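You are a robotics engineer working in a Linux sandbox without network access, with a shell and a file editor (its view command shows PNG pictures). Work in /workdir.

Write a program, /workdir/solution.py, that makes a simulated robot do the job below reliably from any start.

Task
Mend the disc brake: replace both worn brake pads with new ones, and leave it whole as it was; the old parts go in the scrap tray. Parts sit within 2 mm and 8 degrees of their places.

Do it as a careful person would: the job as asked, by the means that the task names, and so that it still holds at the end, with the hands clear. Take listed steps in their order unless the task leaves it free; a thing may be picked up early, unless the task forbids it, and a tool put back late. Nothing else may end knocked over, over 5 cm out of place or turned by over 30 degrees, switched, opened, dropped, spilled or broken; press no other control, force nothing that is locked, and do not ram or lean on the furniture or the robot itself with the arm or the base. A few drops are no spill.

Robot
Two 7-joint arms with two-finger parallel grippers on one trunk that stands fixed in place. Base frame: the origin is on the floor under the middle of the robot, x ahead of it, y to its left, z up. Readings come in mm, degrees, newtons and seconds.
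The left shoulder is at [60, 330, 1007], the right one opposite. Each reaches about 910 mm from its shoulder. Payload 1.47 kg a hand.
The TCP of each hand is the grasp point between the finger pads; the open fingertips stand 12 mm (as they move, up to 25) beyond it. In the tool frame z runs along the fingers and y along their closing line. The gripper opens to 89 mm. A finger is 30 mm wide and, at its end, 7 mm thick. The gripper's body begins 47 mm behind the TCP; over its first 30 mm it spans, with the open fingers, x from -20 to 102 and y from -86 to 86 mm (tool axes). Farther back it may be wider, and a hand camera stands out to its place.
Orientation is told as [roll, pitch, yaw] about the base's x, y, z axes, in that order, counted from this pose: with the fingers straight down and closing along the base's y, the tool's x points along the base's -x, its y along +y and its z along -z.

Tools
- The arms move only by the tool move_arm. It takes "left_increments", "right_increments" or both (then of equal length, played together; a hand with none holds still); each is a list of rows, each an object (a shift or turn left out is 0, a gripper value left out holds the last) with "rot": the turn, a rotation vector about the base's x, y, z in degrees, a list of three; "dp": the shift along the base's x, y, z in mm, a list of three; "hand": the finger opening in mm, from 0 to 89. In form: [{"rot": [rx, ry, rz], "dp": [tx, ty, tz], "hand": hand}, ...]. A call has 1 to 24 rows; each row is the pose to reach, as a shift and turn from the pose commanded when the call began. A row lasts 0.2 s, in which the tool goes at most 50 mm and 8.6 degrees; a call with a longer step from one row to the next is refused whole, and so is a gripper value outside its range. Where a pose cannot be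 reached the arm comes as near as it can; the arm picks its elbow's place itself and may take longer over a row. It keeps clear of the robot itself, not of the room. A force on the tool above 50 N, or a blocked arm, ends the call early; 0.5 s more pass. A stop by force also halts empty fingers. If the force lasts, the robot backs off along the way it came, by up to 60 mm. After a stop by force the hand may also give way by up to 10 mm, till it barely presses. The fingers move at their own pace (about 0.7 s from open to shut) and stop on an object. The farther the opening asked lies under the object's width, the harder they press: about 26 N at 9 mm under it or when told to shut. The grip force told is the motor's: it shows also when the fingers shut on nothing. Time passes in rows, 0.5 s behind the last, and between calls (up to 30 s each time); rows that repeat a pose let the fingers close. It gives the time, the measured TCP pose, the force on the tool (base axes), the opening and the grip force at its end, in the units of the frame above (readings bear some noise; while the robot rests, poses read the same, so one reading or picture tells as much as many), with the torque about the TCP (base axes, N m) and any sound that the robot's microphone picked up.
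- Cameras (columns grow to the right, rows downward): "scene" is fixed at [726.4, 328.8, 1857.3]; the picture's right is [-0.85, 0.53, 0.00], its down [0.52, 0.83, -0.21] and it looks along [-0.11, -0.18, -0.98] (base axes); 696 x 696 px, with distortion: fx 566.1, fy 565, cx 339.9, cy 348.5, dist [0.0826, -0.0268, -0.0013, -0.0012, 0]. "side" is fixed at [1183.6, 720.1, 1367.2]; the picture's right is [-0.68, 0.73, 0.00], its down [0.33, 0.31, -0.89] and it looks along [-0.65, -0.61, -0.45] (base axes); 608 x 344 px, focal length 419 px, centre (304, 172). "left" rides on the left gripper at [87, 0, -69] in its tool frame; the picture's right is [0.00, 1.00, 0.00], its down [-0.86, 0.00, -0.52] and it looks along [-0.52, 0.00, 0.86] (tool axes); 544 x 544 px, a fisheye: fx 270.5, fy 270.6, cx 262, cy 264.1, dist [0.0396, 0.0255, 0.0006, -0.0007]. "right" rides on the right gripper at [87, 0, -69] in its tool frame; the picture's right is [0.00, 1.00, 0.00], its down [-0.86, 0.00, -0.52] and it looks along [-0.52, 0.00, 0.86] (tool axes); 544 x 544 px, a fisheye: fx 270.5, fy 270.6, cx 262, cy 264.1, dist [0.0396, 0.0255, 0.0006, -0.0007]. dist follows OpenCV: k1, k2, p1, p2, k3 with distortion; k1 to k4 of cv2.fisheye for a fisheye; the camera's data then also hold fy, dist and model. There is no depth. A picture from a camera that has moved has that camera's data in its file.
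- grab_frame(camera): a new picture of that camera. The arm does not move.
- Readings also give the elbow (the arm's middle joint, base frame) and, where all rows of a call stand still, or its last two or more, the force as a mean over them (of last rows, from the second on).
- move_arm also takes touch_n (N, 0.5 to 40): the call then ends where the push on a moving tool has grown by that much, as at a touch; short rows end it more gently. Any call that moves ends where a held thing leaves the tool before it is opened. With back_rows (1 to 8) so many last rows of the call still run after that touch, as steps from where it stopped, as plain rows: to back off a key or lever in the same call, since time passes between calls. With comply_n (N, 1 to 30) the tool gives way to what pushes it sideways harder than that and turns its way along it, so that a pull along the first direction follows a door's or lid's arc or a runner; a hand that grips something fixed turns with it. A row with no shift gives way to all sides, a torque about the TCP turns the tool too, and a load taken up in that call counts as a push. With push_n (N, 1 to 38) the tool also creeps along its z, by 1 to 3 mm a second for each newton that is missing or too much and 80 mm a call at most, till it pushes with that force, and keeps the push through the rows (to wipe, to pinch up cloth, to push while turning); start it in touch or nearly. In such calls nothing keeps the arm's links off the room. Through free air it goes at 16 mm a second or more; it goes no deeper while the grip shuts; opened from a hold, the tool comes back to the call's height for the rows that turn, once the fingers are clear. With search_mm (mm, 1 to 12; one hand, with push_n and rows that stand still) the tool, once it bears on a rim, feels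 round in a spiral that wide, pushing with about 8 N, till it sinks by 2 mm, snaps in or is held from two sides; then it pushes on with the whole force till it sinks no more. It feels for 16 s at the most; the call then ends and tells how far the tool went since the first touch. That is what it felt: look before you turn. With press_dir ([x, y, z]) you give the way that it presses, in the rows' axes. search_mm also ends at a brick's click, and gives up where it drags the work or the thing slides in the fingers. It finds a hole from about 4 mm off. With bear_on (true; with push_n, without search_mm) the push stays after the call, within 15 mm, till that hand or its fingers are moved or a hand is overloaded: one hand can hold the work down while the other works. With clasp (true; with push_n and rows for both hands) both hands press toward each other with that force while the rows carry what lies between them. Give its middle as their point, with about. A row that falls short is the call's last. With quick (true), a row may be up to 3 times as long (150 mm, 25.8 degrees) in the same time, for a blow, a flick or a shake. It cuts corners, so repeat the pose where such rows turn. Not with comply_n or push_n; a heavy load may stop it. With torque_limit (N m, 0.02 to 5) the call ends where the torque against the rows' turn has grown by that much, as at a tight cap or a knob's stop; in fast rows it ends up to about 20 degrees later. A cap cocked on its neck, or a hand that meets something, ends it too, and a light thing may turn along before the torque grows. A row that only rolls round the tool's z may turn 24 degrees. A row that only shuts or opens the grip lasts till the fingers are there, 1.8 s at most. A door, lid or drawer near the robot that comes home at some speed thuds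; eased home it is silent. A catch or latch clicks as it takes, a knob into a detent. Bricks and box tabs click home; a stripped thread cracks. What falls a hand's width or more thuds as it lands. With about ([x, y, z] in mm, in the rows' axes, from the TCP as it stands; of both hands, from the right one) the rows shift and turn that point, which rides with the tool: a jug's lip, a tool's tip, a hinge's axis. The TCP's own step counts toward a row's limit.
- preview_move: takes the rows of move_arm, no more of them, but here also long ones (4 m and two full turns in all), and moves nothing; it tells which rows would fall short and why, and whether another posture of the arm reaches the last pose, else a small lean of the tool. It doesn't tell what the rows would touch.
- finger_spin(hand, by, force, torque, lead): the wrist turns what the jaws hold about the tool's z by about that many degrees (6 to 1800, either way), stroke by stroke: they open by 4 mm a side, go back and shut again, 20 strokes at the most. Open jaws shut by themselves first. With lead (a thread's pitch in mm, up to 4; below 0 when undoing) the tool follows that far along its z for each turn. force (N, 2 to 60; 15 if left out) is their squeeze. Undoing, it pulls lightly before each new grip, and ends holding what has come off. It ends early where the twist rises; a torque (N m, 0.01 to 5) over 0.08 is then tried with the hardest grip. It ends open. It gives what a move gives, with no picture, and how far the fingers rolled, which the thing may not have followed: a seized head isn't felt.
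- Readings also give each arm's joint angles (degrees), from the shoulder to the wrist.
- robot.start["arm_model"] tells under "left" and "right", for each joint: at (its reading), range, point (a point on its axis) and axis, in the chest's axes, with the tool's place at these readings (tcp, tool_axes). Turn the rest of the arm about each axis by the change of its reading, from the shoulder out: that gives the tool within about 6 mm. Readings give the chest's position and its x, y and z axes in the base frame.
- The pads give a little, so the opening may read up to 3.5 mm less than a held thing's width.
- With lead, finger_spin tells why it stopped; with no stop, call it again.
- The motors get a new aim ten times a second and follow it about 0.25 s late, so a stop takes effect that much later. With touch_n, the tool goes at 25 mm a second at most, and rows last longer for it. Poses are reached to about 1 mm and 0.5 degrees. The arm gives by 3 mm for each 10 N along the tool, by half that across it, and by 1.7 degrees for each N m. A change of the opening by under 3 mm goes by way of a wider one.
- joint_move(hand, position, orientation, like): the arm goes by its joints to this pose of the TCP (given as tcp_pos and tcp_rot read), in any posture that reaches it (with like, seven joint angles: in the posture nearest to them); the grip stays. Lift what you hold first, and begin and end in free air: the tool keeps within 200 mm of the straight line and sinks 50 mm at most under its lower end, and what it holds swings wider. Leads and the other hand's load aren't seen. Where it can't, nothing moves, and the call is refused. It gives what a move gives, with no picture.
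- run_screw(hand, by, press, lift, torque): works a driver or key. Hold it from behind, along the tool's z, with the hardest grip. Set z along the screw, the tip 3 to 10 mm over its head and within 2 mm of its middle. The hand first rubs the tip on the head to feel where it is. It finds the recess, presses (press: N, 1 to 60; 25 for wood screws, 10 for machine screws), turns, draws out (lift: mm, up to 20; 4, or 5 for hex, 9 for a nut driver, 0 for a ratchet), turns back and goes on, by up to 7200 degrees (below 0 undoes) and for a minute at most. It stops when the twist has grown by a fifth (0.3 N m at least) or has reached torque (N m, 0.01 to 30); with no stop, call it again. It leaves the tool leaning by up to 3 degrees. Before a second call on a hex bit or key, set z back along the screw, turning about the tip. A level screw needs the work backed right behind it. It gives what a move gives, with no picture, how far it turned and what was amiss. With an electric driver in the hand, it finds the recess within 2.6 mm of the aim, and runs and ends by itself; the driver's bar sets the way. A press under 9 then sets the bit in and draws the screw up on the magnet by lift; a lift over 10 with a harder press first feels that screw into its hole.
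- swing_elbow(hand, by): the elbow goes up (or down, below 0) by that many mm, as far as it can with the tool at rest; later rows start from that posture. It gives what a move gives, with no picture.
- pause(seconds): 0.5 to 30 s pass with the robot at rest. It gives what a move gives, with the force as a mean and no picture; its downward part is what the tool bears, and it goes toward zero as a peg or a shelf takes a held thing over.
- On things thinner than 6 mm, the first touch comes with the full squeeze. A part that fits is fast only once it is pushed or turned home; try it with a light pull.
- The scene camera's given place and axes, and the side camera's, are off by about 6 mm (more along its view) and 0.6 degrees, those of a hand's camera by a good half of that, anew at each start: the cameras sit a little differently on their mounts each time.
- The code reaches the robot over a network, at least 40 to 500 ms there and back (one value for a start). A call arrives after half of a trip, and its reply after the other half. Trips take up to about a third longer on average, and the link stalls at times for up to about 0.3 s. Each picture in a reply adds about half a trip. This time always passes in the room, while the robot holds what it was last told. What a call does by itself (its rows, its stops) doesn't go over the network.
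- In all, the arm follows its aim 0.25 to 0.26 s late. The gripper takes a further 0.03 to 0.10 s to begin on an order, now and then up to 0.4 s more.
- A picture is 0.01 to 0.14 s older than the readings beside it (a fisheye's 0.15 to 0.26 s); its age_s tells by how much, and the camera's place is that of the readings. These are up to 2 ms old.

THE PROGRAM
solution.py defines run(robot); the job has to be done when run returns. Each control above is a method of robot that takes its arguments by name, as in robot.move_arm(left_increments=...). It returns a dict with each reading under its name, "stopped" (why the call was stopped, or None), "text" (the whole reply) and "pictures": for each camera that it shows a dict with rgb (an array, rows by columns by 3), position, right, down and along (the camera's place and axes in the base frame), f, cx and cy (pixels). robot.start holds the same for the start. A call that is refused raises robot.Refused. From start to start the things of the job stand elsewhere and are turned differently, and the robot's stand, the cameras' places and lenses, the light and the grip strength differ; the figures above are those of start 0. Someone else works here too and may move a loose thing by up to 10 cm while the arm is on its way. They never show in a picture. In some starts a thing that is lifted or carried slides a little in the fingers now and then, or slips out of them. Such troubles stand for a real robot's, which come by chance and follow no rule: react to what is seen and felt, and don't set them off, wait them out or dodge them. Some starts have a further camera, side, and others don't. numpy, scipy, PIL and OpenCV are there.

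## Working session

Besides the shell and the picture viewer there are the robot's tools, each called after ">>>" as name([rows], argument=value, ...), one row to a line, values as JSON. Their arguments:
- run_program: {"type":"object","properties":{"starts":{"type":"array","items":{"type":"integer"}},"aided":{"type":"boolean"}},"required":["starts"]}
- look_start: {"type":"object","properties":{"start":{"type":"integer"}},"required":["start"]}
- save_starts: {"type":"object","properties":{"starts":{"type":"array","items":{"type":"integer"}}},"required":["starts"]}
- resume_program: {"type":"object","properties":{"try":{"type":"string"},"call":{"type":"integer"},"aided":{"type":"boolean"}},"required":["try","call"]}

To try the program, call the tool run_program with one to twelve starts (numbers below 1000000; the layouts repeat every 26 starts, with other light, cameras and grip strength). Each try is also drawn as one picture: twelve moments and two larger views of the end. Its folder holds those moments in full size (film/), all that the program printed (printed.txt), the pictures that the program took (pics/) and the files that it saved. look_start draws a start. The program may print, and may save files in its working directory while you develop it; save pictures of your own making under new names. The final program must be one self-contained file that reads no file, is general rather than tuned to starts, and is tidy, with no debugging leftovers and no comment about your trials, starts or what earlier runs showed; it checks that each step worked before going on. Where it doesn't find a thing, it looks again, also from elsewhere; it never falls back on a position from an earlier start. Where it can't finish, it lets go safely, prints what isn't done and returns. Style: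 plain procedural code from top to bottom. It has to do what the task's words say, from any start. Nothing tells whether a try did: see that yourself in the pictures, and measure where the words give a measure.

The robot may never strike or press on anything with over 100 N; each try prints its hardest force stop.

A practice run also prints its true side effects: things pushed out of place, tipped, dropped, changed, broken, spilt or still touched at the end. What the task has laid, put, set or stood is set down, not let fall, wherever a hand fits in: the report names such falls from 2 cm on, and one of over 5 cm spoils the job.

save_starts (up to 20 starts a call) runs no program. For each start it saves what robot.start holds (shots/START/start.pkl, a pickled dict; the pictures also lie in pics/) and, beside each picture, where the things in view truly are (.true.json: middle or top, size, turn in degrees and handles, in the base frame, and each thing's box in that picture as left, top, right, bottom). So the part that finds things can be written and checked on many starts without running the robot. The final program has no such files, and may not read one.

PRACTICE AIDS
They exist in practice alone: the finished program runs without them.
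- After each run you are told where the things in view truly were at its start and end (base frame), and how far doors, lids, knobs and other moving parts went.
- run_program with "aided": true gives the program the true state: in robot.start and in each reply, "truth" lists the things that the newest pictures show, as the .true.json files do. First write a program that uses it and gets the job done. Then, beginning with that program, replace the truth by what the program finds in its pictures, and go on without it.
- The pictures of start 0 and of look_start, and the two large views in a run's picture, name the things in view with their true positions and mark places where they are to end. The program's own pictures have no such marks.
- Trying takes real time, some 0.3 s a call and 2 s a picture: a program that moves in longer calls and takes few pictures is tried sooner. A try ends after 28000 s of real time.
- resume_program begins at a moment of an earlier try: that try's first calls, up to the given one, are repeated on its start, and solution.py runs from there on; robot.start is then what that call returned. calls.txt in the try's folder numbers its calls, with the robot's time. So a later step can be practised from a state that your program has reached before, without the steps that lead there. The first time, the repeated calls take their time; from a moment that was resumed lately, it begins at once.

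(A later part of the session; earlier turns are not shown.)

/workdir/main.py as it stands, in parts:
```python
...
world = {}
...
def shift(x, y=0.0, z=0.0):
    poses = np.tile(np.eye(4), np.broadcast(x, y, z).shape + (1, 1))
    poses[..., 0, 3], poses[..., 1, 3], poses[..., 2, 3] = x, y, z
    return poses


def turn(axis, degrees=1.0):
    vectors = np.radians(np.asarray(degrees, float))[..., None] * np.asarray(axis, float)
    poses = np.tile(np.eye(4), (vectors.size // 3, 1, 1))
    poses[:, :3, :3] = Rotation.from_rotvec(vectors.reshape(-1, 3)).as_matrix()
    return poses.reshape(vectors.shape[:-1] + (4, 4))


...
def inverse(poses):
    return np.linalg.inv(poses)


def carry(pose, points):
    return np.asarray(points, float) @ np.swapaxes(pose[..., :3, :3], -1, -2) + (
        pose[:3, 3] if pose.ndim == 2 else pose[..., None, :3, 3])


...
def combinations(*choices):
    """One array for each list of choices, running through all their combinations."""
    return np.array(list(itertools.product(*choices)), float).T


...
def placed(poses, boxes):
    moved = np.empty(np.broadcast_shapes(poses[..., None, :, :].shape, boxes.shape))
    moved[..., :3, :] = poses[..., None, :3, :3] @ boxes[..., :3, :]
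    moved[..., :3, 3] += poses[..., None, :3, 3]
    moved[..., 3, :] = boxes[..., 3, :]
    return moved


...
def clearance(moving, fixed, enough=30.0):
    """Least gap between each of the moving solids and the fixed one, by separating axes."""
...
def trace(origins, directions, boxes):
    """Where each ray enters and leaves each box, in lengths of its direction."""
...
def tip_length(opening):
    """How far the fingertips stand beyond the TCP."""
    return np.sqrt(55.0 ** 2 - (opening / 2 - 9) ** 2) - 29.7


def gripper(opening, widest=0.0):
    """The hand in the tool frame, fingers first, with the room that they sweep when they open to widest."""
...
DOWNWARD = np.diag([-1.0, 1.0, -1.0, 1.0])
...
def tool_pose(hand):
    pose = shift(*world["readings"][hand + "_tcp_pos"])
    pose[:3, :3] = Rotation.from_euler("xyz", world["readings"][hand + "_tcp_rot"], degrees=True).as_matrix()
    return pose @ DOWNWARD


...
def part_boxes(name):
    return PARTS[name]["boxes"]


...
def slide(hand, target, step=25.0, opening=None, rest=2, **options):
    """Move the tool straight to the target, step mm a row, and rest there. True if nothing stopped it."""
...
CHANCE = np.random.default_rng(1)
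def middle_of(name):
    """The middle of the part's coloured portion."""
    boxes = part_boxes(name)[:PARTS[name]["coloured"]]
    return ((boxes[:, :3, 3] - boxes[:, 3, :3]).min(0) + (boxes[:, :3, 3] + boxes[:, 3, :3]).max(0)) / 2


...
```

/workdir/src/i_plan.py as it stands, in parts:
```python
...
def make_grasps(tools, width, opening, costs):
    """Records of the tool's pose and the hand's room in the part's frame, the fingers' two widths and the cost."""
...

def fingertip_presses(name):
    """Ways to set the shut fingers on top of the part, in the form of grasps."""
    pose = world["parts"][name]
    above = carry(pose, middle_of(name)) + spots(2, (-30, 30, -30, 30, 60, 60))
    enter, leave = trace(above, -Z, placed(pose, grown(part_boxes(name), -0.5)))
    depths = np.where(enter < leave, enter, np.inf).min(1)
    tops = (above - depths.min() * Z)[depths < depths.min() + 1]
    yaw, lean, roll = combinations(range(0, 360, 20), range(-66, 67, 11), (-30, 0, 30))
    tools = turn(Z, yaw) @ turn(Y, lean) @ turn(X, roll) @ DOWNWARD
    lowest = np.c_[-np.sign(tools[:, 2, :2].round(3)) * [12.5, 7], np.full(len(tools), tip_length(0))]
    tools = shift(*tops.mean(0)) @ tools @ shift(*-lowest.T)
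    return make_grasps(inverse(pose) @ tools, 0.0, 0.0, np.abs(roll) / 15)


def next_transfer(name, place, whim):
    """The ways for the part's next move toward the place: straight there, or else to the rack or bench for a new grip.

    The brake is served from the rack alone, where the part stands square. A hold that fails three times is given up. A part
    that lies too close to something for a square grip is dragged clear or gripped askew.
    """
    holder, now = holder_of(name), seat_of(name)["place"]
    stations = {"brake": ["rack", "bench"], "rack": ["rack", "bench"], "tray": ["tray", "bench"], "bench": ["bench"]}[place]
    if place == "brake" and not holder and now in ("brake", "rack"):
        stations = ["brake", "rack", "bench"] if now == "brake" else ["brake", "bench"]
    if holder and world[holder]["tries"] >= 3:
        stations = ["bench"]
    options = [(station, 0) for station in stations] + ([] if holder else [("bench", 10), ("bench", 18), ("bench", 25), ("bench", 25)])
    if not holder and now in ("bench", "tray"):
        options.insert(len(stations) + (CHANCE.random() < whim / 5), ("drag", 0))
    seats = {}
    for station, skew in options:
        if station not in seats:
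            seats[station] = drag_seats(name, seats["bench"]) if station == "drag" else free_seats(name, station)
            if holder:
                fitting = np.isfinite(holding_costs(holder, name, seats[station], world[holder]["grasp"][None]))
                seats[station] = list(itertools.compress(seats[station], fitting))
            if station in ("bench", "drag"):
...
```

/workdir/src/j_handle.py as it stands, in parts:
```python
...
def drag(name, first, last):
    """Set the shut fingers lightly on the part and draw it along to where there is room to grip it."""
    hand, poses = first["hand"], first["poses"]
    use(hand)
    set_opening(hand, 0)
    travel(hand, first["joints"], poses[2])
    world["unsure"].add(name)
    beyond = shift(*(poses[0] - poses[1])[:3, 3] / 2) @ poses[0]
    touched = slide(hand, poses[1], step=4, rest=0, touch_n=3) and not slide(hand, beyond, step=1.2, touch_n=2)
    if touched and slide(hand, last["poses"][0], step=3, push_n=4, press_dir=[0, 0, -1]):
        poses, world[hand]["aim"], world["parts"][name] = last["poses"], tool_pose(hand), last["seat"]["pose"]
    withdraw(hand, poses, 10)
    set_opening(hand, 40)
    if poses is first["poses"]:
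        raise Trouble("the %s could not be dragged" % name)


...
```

```bash
cd /workdir; cat src/h_parts.py; cat tail_drag.py
```

```text
# ---------------------------------------------------------------- finding the loose parts

CHANCE = np.random.default_rng(1)


def middle_of(name):
    """The middle of the part's coloured portion."""
    boxes = part_boxes(name)[:PARTS[name]["coloured"]]
    return ((boxes[:, :3, 3] - boxes[:, 3, :3]).min(0) + (boxes[:, :3, 3] + boxes[:, 3, :3]).max(0)) / 2


def alike(name):
    """The other things of the part's colour."""
    colour = PARTS[name]["colour"]
    return join(placed(world["tray"], TRAY) if colour == "yellow" else join(),
                *[placed(pose, part_boxes(other)) for other, pose in world["parts"].items()
                  if other != name and PARTS[other]["colour"] == colour])


def colour_shares(view, colour, pixels, blur):
    """How surely the pixels show a part of this colour. Black tells nothing, nor dull blue in front of the blue stand."""
    def shares(shade):
        return sample(cv2.GaussianBlur(colour_map(view, shade), (0, 0), blur), pixels)

    if colour != "blue":
        return np.maximum(shares(colour), shares("black") / 2)
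    on_stand = covers(view, pixels, grown(placed(world["brake"], STAND), 0.7)) & ~covers(view, pixels, placed(world["brake"], CALIPER))
    return np.maximum(shares("blue"), shares("dull blue") * np.where(on_stand, 0.35, 1))


def lines_of_sight(name, views, middle, spacing):
    """Rays round the middle: origins, directions, free lengths and how much each speaks for the part (-1 to 1)."""
    grid = combinations(*[np.arange(-40, 40, spacing)] * 2).T
    grid, lines = grid[length(grid) < 40], []
    for view in views:
        eye = eye_pose(view)[:3, 3]
        across = unit(np.cross(middle - eye, view["given"][:3, 1]))
        points = middle + grid @ [across, unit(np.cross(middle - eye, across))]
        pixels, directions = project(view, points), unit(points - eye)
        shares = colour_shares(view, PARTS[name]["colour"], pixels, 0.4 * spacing * view["f"] / length(middle - eye))
        enter, leave = trace(eye, directions, grown(surroundings([name]), -0.5))
        free = np.where((enter < leave) & (enter > 0), enter, 2000).min(1, initial=2000)
        weights = (2 * shares - 1) * inside(view, pixels) * sample(view["free"], pixels) * spacing ** 2
        weights[covers(view, pixels, grown(alike(name), 0.5))] = 0
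        lines.append(np.c_[np.tile(eye, (len(grid), 1)), directions, free, weights])
    return np.concatenate(lines)


def agreement(name, poses, lines):
    """For each pose of the part, the summed say of the rays that meet its coloured faces, and the most it could be."""
    totals, coloured = [], PARTS[name]["coloured"]
    for some in np.array_split(poses, len(poses) * len(lines) // 30000 + 1):
        enter, leave = trace(carry(inverse(some), lines[:, :3]), lines[:, 3:6] @ some[:, :3, :3], part_boxes(name))
        depths = np.where(enter < leave, enter, np.inf)
        met = depths[..., :coloured].min(2) < np.minimum(lines[:, 6], depths[..., coloured:].min(2, initial=np.inf))
        totals.append([met @ lines[:, 7], met @ (lines[:, 7] != 0).astype(float) * np.abs(lines[:, 7]).max()])
    return np.concatenate(totals, 1)


def shows(name, view, pose):
    """How well, from -1 to 1, a view bears out that the part has this pose; 0 if it can't tell."""
    total, most = agreement(name, pose[None], lines_of_sight(name, [view], carry(pose, middle_of(name)), 1.5))[:, 0]
    return total / max(most, 60)


def stands_out(name, view, seat):
    """How far, by the view, the part stands out of a seat; infinite if it doesn't show there."""
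    rises, lines = np.arange(-3, 25, 0.5), lines_of_sight(name, [view], carry(seat["pose"], middle_of(name)), 1.2)
    totals = agreement(name, shift(*np.outer(unit(seat["out"]), rises)) @ seat["pose"], lines)[0]
    return rises[totals.argmax()] if totals.max() > 20 else np.inf


def polish(name, views, lines, frame, mounting, leeway, values=np.zeros(6)):
    """Move the frame, by about its leeway in the three shifts and turns, till the mounted part's edges fit the views.

    The shape may swell a little, as blur makes it do. Returns the change, starting from values, and its quality, 1 being good.
    """
    def model(values):
        return placed(frame @ nudge(values[:-1] @ free) @ mounting, grown(PARTS[name]["looks"], values[-1]))

    free = np.eye(6)[leeway > 0]
    values, share = fit_edges(views, model, np.append(free @ values, 0), np.append(free @ leeway, 0.15) ** -2.0, surroundings([name]))
    total, most = agreement(name, frame[None] @ nudge(values[:-1] @ free) @ mounting, lines)[:, 0]
    return values[:-1] @ free, share * max(total, 0) / max(most, 100) / PARTS[name]["clear"]


def jostle(freedom, *shape):
    return CHANCE.normal(size=shape + (6,)) * [1, 1, 1, 3, 3, 3] * freedom


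def match_colour(name, frames, mounting, freedom, doubt, coarse, fine):
    """The few frames, near those given, in which the mounted part agrees best with the coarse and then the fine rays.

    The frames vary by the three shifts and turns that freedom marks; doubt tells, in mm, how far poses are from likely ones.
    """
    scores = agreement(name, frames @ mounting, coarse)[0]
    for keep, spread, lines in ((80, 3, coarse), (60, 3, coarse), (40, 2, coarse), (30, 1.5, coarse),
                                (16, 1, fine), (10, 0.7, fine), (8, 0.5, fine), (6, 0.3, fine)):
        steps = jostle(freedom, keep, 24) * spread * (np.arange(24) > 0)[:, None]
        trials = (frames[np.argsort(-scores)[:keep], None] @ nudge(steps)).reshape(-1, 4, 4)
        scores = (agreement(name, trials @ mounting, lines)[0] / (1 + 0.02 / spread * doubt(trials @ mounting))).reshape(keep, 24)
        frames, scores = trials[24 * np.arange(keep) + scores.argmax(1)], scores.max(1)
    return frames[np.argsort(-scores)]


def coarse_and_fine(name, views, middle):
    return [lines_of_sight(name, views, middle, share * PARTS[name]["grain"]) for share in (2, 1)]


def locate(name, views, near):
    """The pose of a part that rests on something close to a point, and how well it fits the views."""
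    def unrest(poses):
        return np.maximum(np.abs(clearance(placed(poses, part_boxes(name)), others)) - 0.7, 0)

    def settle(frame):
        change, quality = polish(name, views, fine, frame, centring, np.repeat([1.0, 2.0], 3))
        return frame @ nudge(change), quality / (1 + 0.1 * unrest(frame[None] @ nudge(change) @ centring)[0])

    others, centring, (coarse, fine) = surroundings([name]), shift(*-middle_of(name)), coarse_and_fine(name, views, near)
    frames = shift(*(near + CHANCE.normal(0, 3, (5000, 3))).T)
    frames[:, :3, :3] = Rotation.from_quat(CHANCE.normal(size=(5000, 4))).as_matrix()
    if name in world["parts"] and length(carry(world["parts"][name], middle_of(name)) - near) < 20:
        frames[0] = world["parts"][name] @ inverse(centring)
    frames = join(frames[:1], match_colour(name, frames, centring, 1, unrest, coarse, fine))
    if name == "pin":
        frames = join(frames, shift(*frames[1, :3, 3]) @ turn(Z, range(0, 360, 10)) @ turn(Y, 5))
    fits = [settle(frame) for frame in frames]
    for _ in range(6):
        fits.append(settle(max(fits, key=lambda fit: fit[1])[0] @ nudge(jostle(1))))
    frame, quality = max(fits, key=lambda fit: fit[1])
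    if name == "pin":
        frame = frame @ turn(X, np.degrees(np.arctan2(-frame[2, 1], frame[2, 2])))
    return frame @ centring, quality


def slip_seen(name, view, pivot, mounting):
    """The shift and turn about the pivot, between the fingers, by which a held part has left its place.

    One view tells little of shifts along its line of sight, so slips are taken to be as small as it allows.
    """
    def doubt(poses):
        return length(carry(inverse(pivot) @ poses @ inverse(mounting), [[0, 0, 0]])[:, 0] * [1, 1, 0.3]) / 2

    leeway = np.array([0, 1, 3, 0, 0, 0] if name == "pin" else [0.8, 0.7, 3, 0, 3, 0])
    coarse, fine = coarse_and_fine(name, [view], carry(pivot @ mounting, middle_of(name)))
    slips = CHANCE.normal(size=(900, 6)) * leeway * [3, 1, 1.5, 1, 7, 1]
    frames = match_colour(name, pivot @ nudge(slips), mounting, leeway > 0, doubt, coarse, fine)
    fits = [polish(name, [view], fine, pivot, mounting, leeway + np.abs(slip) * [0.3, 0, 0.6, 0, 1, 0] * (leeway > 0), slip)
            for slip in [np.zeros(6), *np.hstack(difference(np.eye(4), inverse(pivot) @ frames))]]
    slip, quality = max(fits, key=lambda fit: fit[1])
    world['dbg']=fits
    return (quality > 0.33) * (slip if quality > 1.2 * fits[0][1] else fits[0][0])


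def likeliest_place(name, views, centre, reach, rejected=()):
    """The point within reach of the centre at which the views agree best on the part's colour, or None."""
    steps, heights = np.arange(-reach, reach, 4.0), np.array([4.0, 14, 26, 44, 100])
    points = combinations(heights + world["bench"], steps + centre[0], steps + centre[1]).T[:, [1, 2, 0]].reshape(len(heights), -1, 3)
    votes, voters = np.zeros((2,) + points.shape[:2])
    for view in views:
        eye, pixels = eye_pose(view)[:3, 3], project(view, points)
        weights = inside(view, pixels) * sample(view["free"], pixels) * 250 / length(points - eye)
        weights[:3] *= ~hidden(points[1], eye, surroundings([name]))
        shares = sample(colour_map(view, PARTS[name]["colour"]), pixels)
        shares[shares > 0] *= ~covers(view, pixels[shares > 0], grown(alike(name), 3))
        votes, voters = votes + weights * shares, voters + weights
    blur = part_boxes(name)[0, 3, 1] / 8 * np.array([0, 1, 1])
    votes, voters = (gaussian_filter(values.reshape(len(heights), len(steps), -1), blur).ravel() for values in (votes, voters))
    points = points.reshape(-1, 3)
    scores = votes / (voters + 0.3) - length(points - centre) / 3000
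    for height, thing, span in ((44, "rack", 160), (100, "brake", 55)):
        scores[(points[:, 2] == world["bench"] + height) & (length((points - world[thing][:3, 3])[:, :2]) > span)] = 0
    for point in rejected:
        scores[length((points - point)[:, :2]) < 25] = 0
    return points[scores.argmax()] if scores.max() > 0.08 else None

def force_drag(name):
    find(name)
    bench=with_onward_costs(name,free_seats(name,'bench'),free_seats(name,'rack'))
    seats=[s for s in drag_seats(name,bench) if length(s['pose'][:3,3]-world['parts'][name][:3,3])>25]
    tr=[best_transfer(h,name,seats,fingertip_presses(name),0) for h in HANDS]
    a,b,_=min(filter(None,tr),key=lambda t:t[2])
    print('DRAG',name,a['hand'],'from',_pd(world['parts'][name]),'to',_pd(b['seat']['pose']),'tool',_pd(a['poses'][0]))
    global VERB
    VERB=True
    attempt(drag,name,a,b)
    VERB=False
    find(name)
def _run(robot):
    survey(wake(robot))
    for name in NEW_PADS: find(name)
    for name in NEW_PADS: attempt(force_drag,name)
    use(other_hand(world['hand']));use(other_hand(world['hand']))
    for name,place in (('pin',(-47,0)),('spacer',(70,0))):
        seats=[loose_seat(p,'bench') for y in (-20,0,20) for x in (place[0]*1.5,-place[0]*1.5) for p in lying(name,world['brake']@shift(x,y),PARTS[name]['rests'][0],np.arange(0,360,45))]
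        t=[best_transfer(h,name,seats,grasp_choices(h,name,world['parts'][name][None]),0) for h in HANDS]
        if any(t):
            a,b,_=min(filter(None,t),key=lambda t:t[2]);take(name,a);put(name,b);attempt(force_drag,name)
        else:
            bring(name,'rack')
            a,b=next_transfer(name,'bench',0);take(name,a);put(name,b);attempt(force_drag,name)
    leave()
```

```bash
cd /workdir; python3 - <<'E'
import re
p='src/i_plan.py';s=open(p).read()
old=s[s.index('def fingertip_presses'):s.index('def next_transfer')]
new='''def fingertip_presses(name):
    """Ways to set a corner of the shut fingers on the part, right above its middle, in the form of grasps."""
    pose = world["parts"][name]
    above, boxes = carry(pose, middle_of(name)) + 60 * Z, placed(pose, part_boxes(name))
    enter, leave = trace(above[None], -Z, boxes)
    yaw, lean, roll = combinations(range(0, 360, 20), range(-66, 67, 11), (-30, -15, 0, 15, 30))
    tools = turn(Z, yaw) @ turn(Y, lean) @ turn(X, roll) @ DOWNWARD
    lowest = np.c_[-np.sign(tools[:, 2, :2].round(3)) * [12.5, 7], np.full(len(tools), tip_length(0))]
    tools = shift(*above - enter[enter < leave].min(initial=60) * Z) @ tools @ shift(*-lowest.T)
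    usable = clearance(placed(shift(0, 0, 1) @ tools, gripper(0)[:6]), boxes) > 0
    return make_grasps(inverse(pose) @ tools[usable], 0.0, 0.0, np.abs(roll[usable]) / 15)


'''
s=s.replace(old,new)
s=s.replace('''    that lies too close to something for a square grip is dragged clear or gripped askew.''','''    that lies too close to something for a square grip is gripped askew or dragged clear.''')
s=s.replace('''        options.insert(len(stations) + (CHANCE.random() < whim / 5), ("drag", 0))''','''        options.insert(len(stations) if CHANCE.random() < whim / 8 else -1, ("drag", 0))''')
open(p,'w').write(s)
p='src/j_handle.py';s=open(p).read()
s=s.replace('''    beyond = shift(*(poses[0] - poses[1])[:3, 3] / 2) @ poses[0]
    touched = slide(hand, poses[1], step=4, rest=0, touch_n=3) and not slide(hand, beyond, step=1.2, touch_n=2)
    if touched and slide(hand, last["poses"][0], step=3, push_n=4, press_dir=[0, 0, -1]):
        poses, world[hand]["aim"], world["parts"][name] = last["poses"], tool_pose(hand), last["seat"]["pose"]
''','''    touched = slide(hand, poses[1], step=4, rest=0, touch_n=3) and not slide(hand, shift(0, 0, -8) @ poses[0], step=1.2, touch_n=2)
    sunk = shift(0, 0, tool_pose(hand)[2, 3] - poses[0][2, 3])
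    if touched and slide(hand, sunk @ last["poses"][0], step=3, push_n=4, press_dir=[0, 0, -1]):
        poses, world[hand]["aim"], world["parts"][name] = last["poses"], tool_pose(hand), last["seat"]["path"][10]
''')
open(p,'w').write(s)
E
./dbg.sh; cat dry.py; cat t51.py
```

```text
from dev import *
import time,sys,os
W=M.world
def setarm(h,j,op=None):
    T=M.tool_at(h,np.array(j)[None])[0];R=W['readings']=dict(W['readings'])
    R[h+'_joint angles']=list(j);R[h+'_tcp_pos']=T[:3,3];R[h+'_tcp_rot']=M.Rotation.from_matrix((T@M.DOWNWARD)[:3,:3]).as_euler('xyz',degrees=True)
    if op is not None: R[h+'_gripper_width']=op
    W[h]['aim']=T
HOPS=[0]
def hop(h,j,aim=None,halvings=3): HOPS[0]+=1;setarm(h,j)
M.hop=hop
def pd(P):
    L=M.inverse(W['brake'])@P;return '%s x%s z%s'%(L[:3,3].round(0),L[:3,0].round(1),L[:3,2].round(1))
def take(name,way):
    h=way['hand'];M.use(h);setarm(h,M.joints_of(h),float(way['grasp']['opening']));M.travel(h,way['joints'])
    setarm(h,way['joints'],float(way['grasp']['width']));W[h].update(holds=name,grasp=way['grasp'].copy(),tries=0)
def put(name,way):
    h=way['hand'];W[h]['tries']+=1;M.travel(h,way['joints']);W[h]['holds']=None;P=way['seat']['pose']
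    if way['seat']['place'] in('tray','bench'):
        x,y,_=M.carry(P,M.middle_of(name));c=M.lying(name,M.shift(x,y,W['bench']+4*(way['seat']['place']=='tray')),M.PARTS[name]['rests'],np.degrees(np.arctan2(-P[0,1],P[1,1])))
        P=min(c,key=lambda q:M.length(M.difference(P,q)[1]))
    W['parts'][name]=P
def find(name): W['unsure'].discard(name)
def drag(name,a,b): M.use(a['hand']);M.travel(a['hand'],a['joints']);W['parts'][name]=b['seat']['pose']
M.drag=drag
M.take,M.put,M.find=take,put,find
M.gripping=lambda h:True
class Rb:
    def pause(s,seconds): return W['readings']
_nt=M.next_transfer;N=[0];OUT=[]
def nt(name,place,*a):
    t=time.process_time();r=_nt(name,place,*a);N[0]+=1
    OUT.append('  %s -> %s %s %s %s cpu%.0f'%(name,r[1]['seat']['place'],r[1]['hand'],gdesc(name,r[1]['grasp']) if r[1]['grasp']['width'] else 'DRAG',pd(r[1]['seat']['pose']),time.process_time()-t))
    if N[0]>30: raise SystemError('loop')
    return r
M.next_transfer=nt
def setup(s):
    L=fullworld(s);truefurniture(L);W.update(robot=Rb(),unsure=set(),surveyed=True)
    spans={h:M.length(W['brake'][:3,3]-W[h]['points'][0])-15*(h=='right') for h in M.HANDS}
    W['best hand']='right' if spans['right']<620 else min(spans,key=spans.get)
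    for h in M.HANDS: W[h]['gauged']=True
    W['hand']=None;M.use(W['best hand']);return L
if __name__=='__main__':
  for s in map(int,sys.argv[1:]):
    setup(s);N[0]=0;OUT.clear();t=time.time()
    M.survey=lambda v:None;M.wake=lambda r:None
    at=M.attempt
    def attempt(action,*a):
        try: action(*a)
        except M.Trouble as e: OUT.append('  Setback: %s'%e);return False
        return True
    M.attempt=attempt
    try: M.run(None)
    except SystemError: print('LOOP')
    print('==',s,W['best hand'],'n',N[0],'%.0fs'%(time.time()-t));print('\n'.join(OUT),flush=True)
from dry import *
rng=np.random.default_rng(int(sys.argv[1]))
def attempt(action,*a):
    try: action(*a)
    except M.Trouble as e: OUT.append('  Setback: %s'%e);return False
    return True
M.attempt=attempt
t0=time.time()
while time.time()-t0<float(sys.argv[2]):
    s=rng.integers(26);setup(s);name=['pin','spacer','second new pad','second worn pad'][rng.integers(4)]
    P=W['parts']
    for n in ('pin','spacer'): P[n]=M.fixture_seats(n,'rack')[0]['pose']
    P['first worn pad']=M.lying('first worn pad',W['tray']@M.shift(26,0,4.),72,0)
    if name!='second worn pad':
        P['second worn pad']=M.lying('first worn pad',W['tray']@M.shift(-26,0,4.),72,180)
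        P['first new pad']=M.fixture_seats('first new pad','brake')[0]['pose']
    else: P['first new pad']=P['first new pad']
    if name in('pin','spacer'): P['second new pad']=M.fixture_seats('first new pad','brake')[1]['pose']
    if name=='pin': P['spacer']=M.fixture_seats('spacer','brake')[0]['pose']
    fixed=M.surroundings([name])
    while True:
        u,v=rng.uniform(-170,90),rng.uniform(-190,150);lev=[0,0,8,4][rng.integers(4)]
        pose=M.lying(name,W['brake']@M.shift(u,v,lev+.05),rng.choice(M.PARTS[name]['rests']),rng.uniform(0,360))
        g=M.clearance(M.placed(pose[None],M.part_boxes(name)),fixed[1:])[0]
        below=M.clearance(M.placed(W['brake'][None]@M.shift(u,v,lev-1.),M.solid((0,0,0,0,0,0))),fixed)[0]<0
        if below and -0.3<g<8: break
    P[name]=pose;N[0]=0;OUT.clear();t=time.time()
    ok=attempt(M.bring,name,'tray' if 'worn' in name else 'brake')
    print('==',s,name,pd(pose),M.seat_of(name)['place'],'gap%.1f'%g,'OK' if ok else 'FAIL',N[0],'drags',sum('DRAG' in o for o in OUT),'%.0fs'%(time.time()-t),flush=True)
    if not ok or N[0]>4: print('\n'.join(OUT),flush=True)
```

```bash
cd /workdir; export OMP_NUM_THREADS=1; (timeout 560 python3 dry.py 2 14 5 21 1 8 > o0 2>&1 &) ; timeout 500 python3 t51.py 7 400 > o1 2>&1; sleep 5; grep -E '^==|LOOP|Setback|DRAG|Error' o0; grep -E '^==|Error' o1
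```

```text
== 2 right n 11 22s
== 14 right n 13 59s
  second new pad -> bench right DRAG [-138.  -50.    8.] x[ 0.3  0.1 -0.9] z[0.9 0.4 0.3] cpu24
== 5 right n 12 25s
== 21 right n 12 30s
== 1 right n 12 32s
== 8 right n 11 19s
== 24 second new pad [73. 24.  4.] x[-0.  -0.1  1. ] z[-0.4 -0.9 -0.1] brake gap6.7 OK 4 drags 1 30s
== 19 second worn pad [-23. 153.   4.] x[ 0.1 -0.1  1. ] z[ 0.8 -0.6 -0.1] tray gap3.8 OK 1 drags 0 1s
== 19 pin [  12. -185.    5.] x[ 0.9 -0.4  0. ] z[0. 0. 1.] brake gap6.8 OK 3 drags 1 17s
== 22 second new pad [57. 60.  4.] x[-0.   0.1  1. ] z[-0.1  1.  -0.1] brake gap3.9 OK 4 drags 0 17s
== 19 second worn pad [-69.  62.   4.] x[-0.1 -0.   1. ] z[-0.9 -0.3 -0.1] tray gap2.3 OK 1 drags 0 3s
== 24 second worn pad [-76.  59.   2.] x[ 0.1  0.3 -1. ] z[0.4 0.9 0.3] tray gap7.3 OK 1 drags 0 1s
== 6 pin [-140.  149.   10.] x[ 0.1  1.  -0.1] z[0.  0.1 1. ] tray gap0.1 FAIL 7 drags 7 40s
== 17 second worn pad [-120.  -61.   10.] x[ 0.  -0.3 -1. ] z[ 0.1 -0.9  0.3] tray gap0.5 OK 1 drags 0 2s
== 13 pin [-81.  69.   5.] x[ 0.9 -0.5  0. ] z[0. 0. 1.] brake gap1.4 OK 3 drags 1 8s
== 7 second new pad [81. 29.  2.] x[-0.3  0.2 -1. ] z[-0.8  0.5  0.3] brake gap1.1 OK 3 drags 0 12s
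== 9 pin [  36. -112.    5.] x[ 0.3 -1.   0. ] z[0. 0. 1.] brake gap3.8 OK 3 drags 1 7s
== 1 second new pad [  45. -153.    4.] x[0.  0.1 1. ] z[ 0.5  0.8 -0.1] brake gap6.8 OK 2 drags 0 2s
== 6 second new pad [52.  1.  2.] x[ 0.1  0.3 -1. ] z[0.3 0.9 0.3] brake gap0.4 OK 4 drags 1 33s
== 1 second new pad [ 34. -98.  10.] x[-0.2  0.2 -1. ] z[-0.7  0.6  0.3] brake gap0.1 OK 3 drags 0 17s
== 19 second new pad [ 52. -10.   4.] x[ 0.  -0.1  1. ] z[ 0.2 -1.  -0.1] brake gap0.8 OK 3 drags 0 13s
== 24 second worn pad [-184.  -78.    2.] x[ 0.2  0.2 -1. ] z[0.7 0.6 0.3] tray gap5.7 OK 1 drags 0 1s
== 11 second worn pad [-54.  90.   2.] x[-0.3 -0.  -1. ] z[-0.9 -0.1  0.3] tray gap5.7 OK 2 drags 1 22s
== 23 second worn pad [  74. -101.    4.] x[-0.1  0.1  1. ] z[-0.8  0.7 -0.1] tray gap6.9 OK 2 drags 0 10s
== 17 spacer [-120.  -25.    2.] x[-0.  -0.1 -1. ] z[-0.2 -1.   0.1] brake gap1.7 OK 2 drags 0 1s
== 6 second worn pad [ 85. -75.   2.] x[-0.3  0.1 -1. ] z[-0.9  0.3  0.3] tray gap7.0 OK 1 drags 0 2s
== 18 second new pad [-112.   35.    4.] x[0.  0.1 1. ] z[ 0.   1.  -0.1] brake gap1.8 OK 3 drags 0 12s
== 10 spacer [-90.  24.   2.] x[-0.1 -0.1  1. ] z[0.8 0.6 0.1] brake gap5.5 OK 3 drags 0 6s
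== 0 spacer [34. 76.  2.] x[-0.1  0.1 -1. ] z[-0.4  0.9  0.1] brake gap5.8 OK 3 drags 0 6s
== 23 spacer [-101. -144.   10.] x[0.  0.1 1. ] z[-0.3 -0.9  0.1] brake gap0.3 OK 2 drags 0 1s
== 12 spacer [78. 22.  2.] x[ 0.1 -0.1  1. ] z[-0.5  0.8  0.1] brake gap2.7 OK 5 drags 2 23s
== 10 second worn pad [-1. 88.  2.] x[ 0.3 -0.  -1. ] z[ 0.9 -0.1  0.3] tray gap-0.2 OK 3 drags 2 50s
== 15 second new pad [-58. -22.   2.] x[-0.   0.3 -1. ] z[-0.1  0.9  0.3] brake gap5.8 OK 3 drags 1 25s
== 6 second new pad [85. 14.  2.] x[-0.2  0.2 -1. ] z[-0.7  0.6  0.3] bench gap5.8 FAIL 7 drags 0 65s
```

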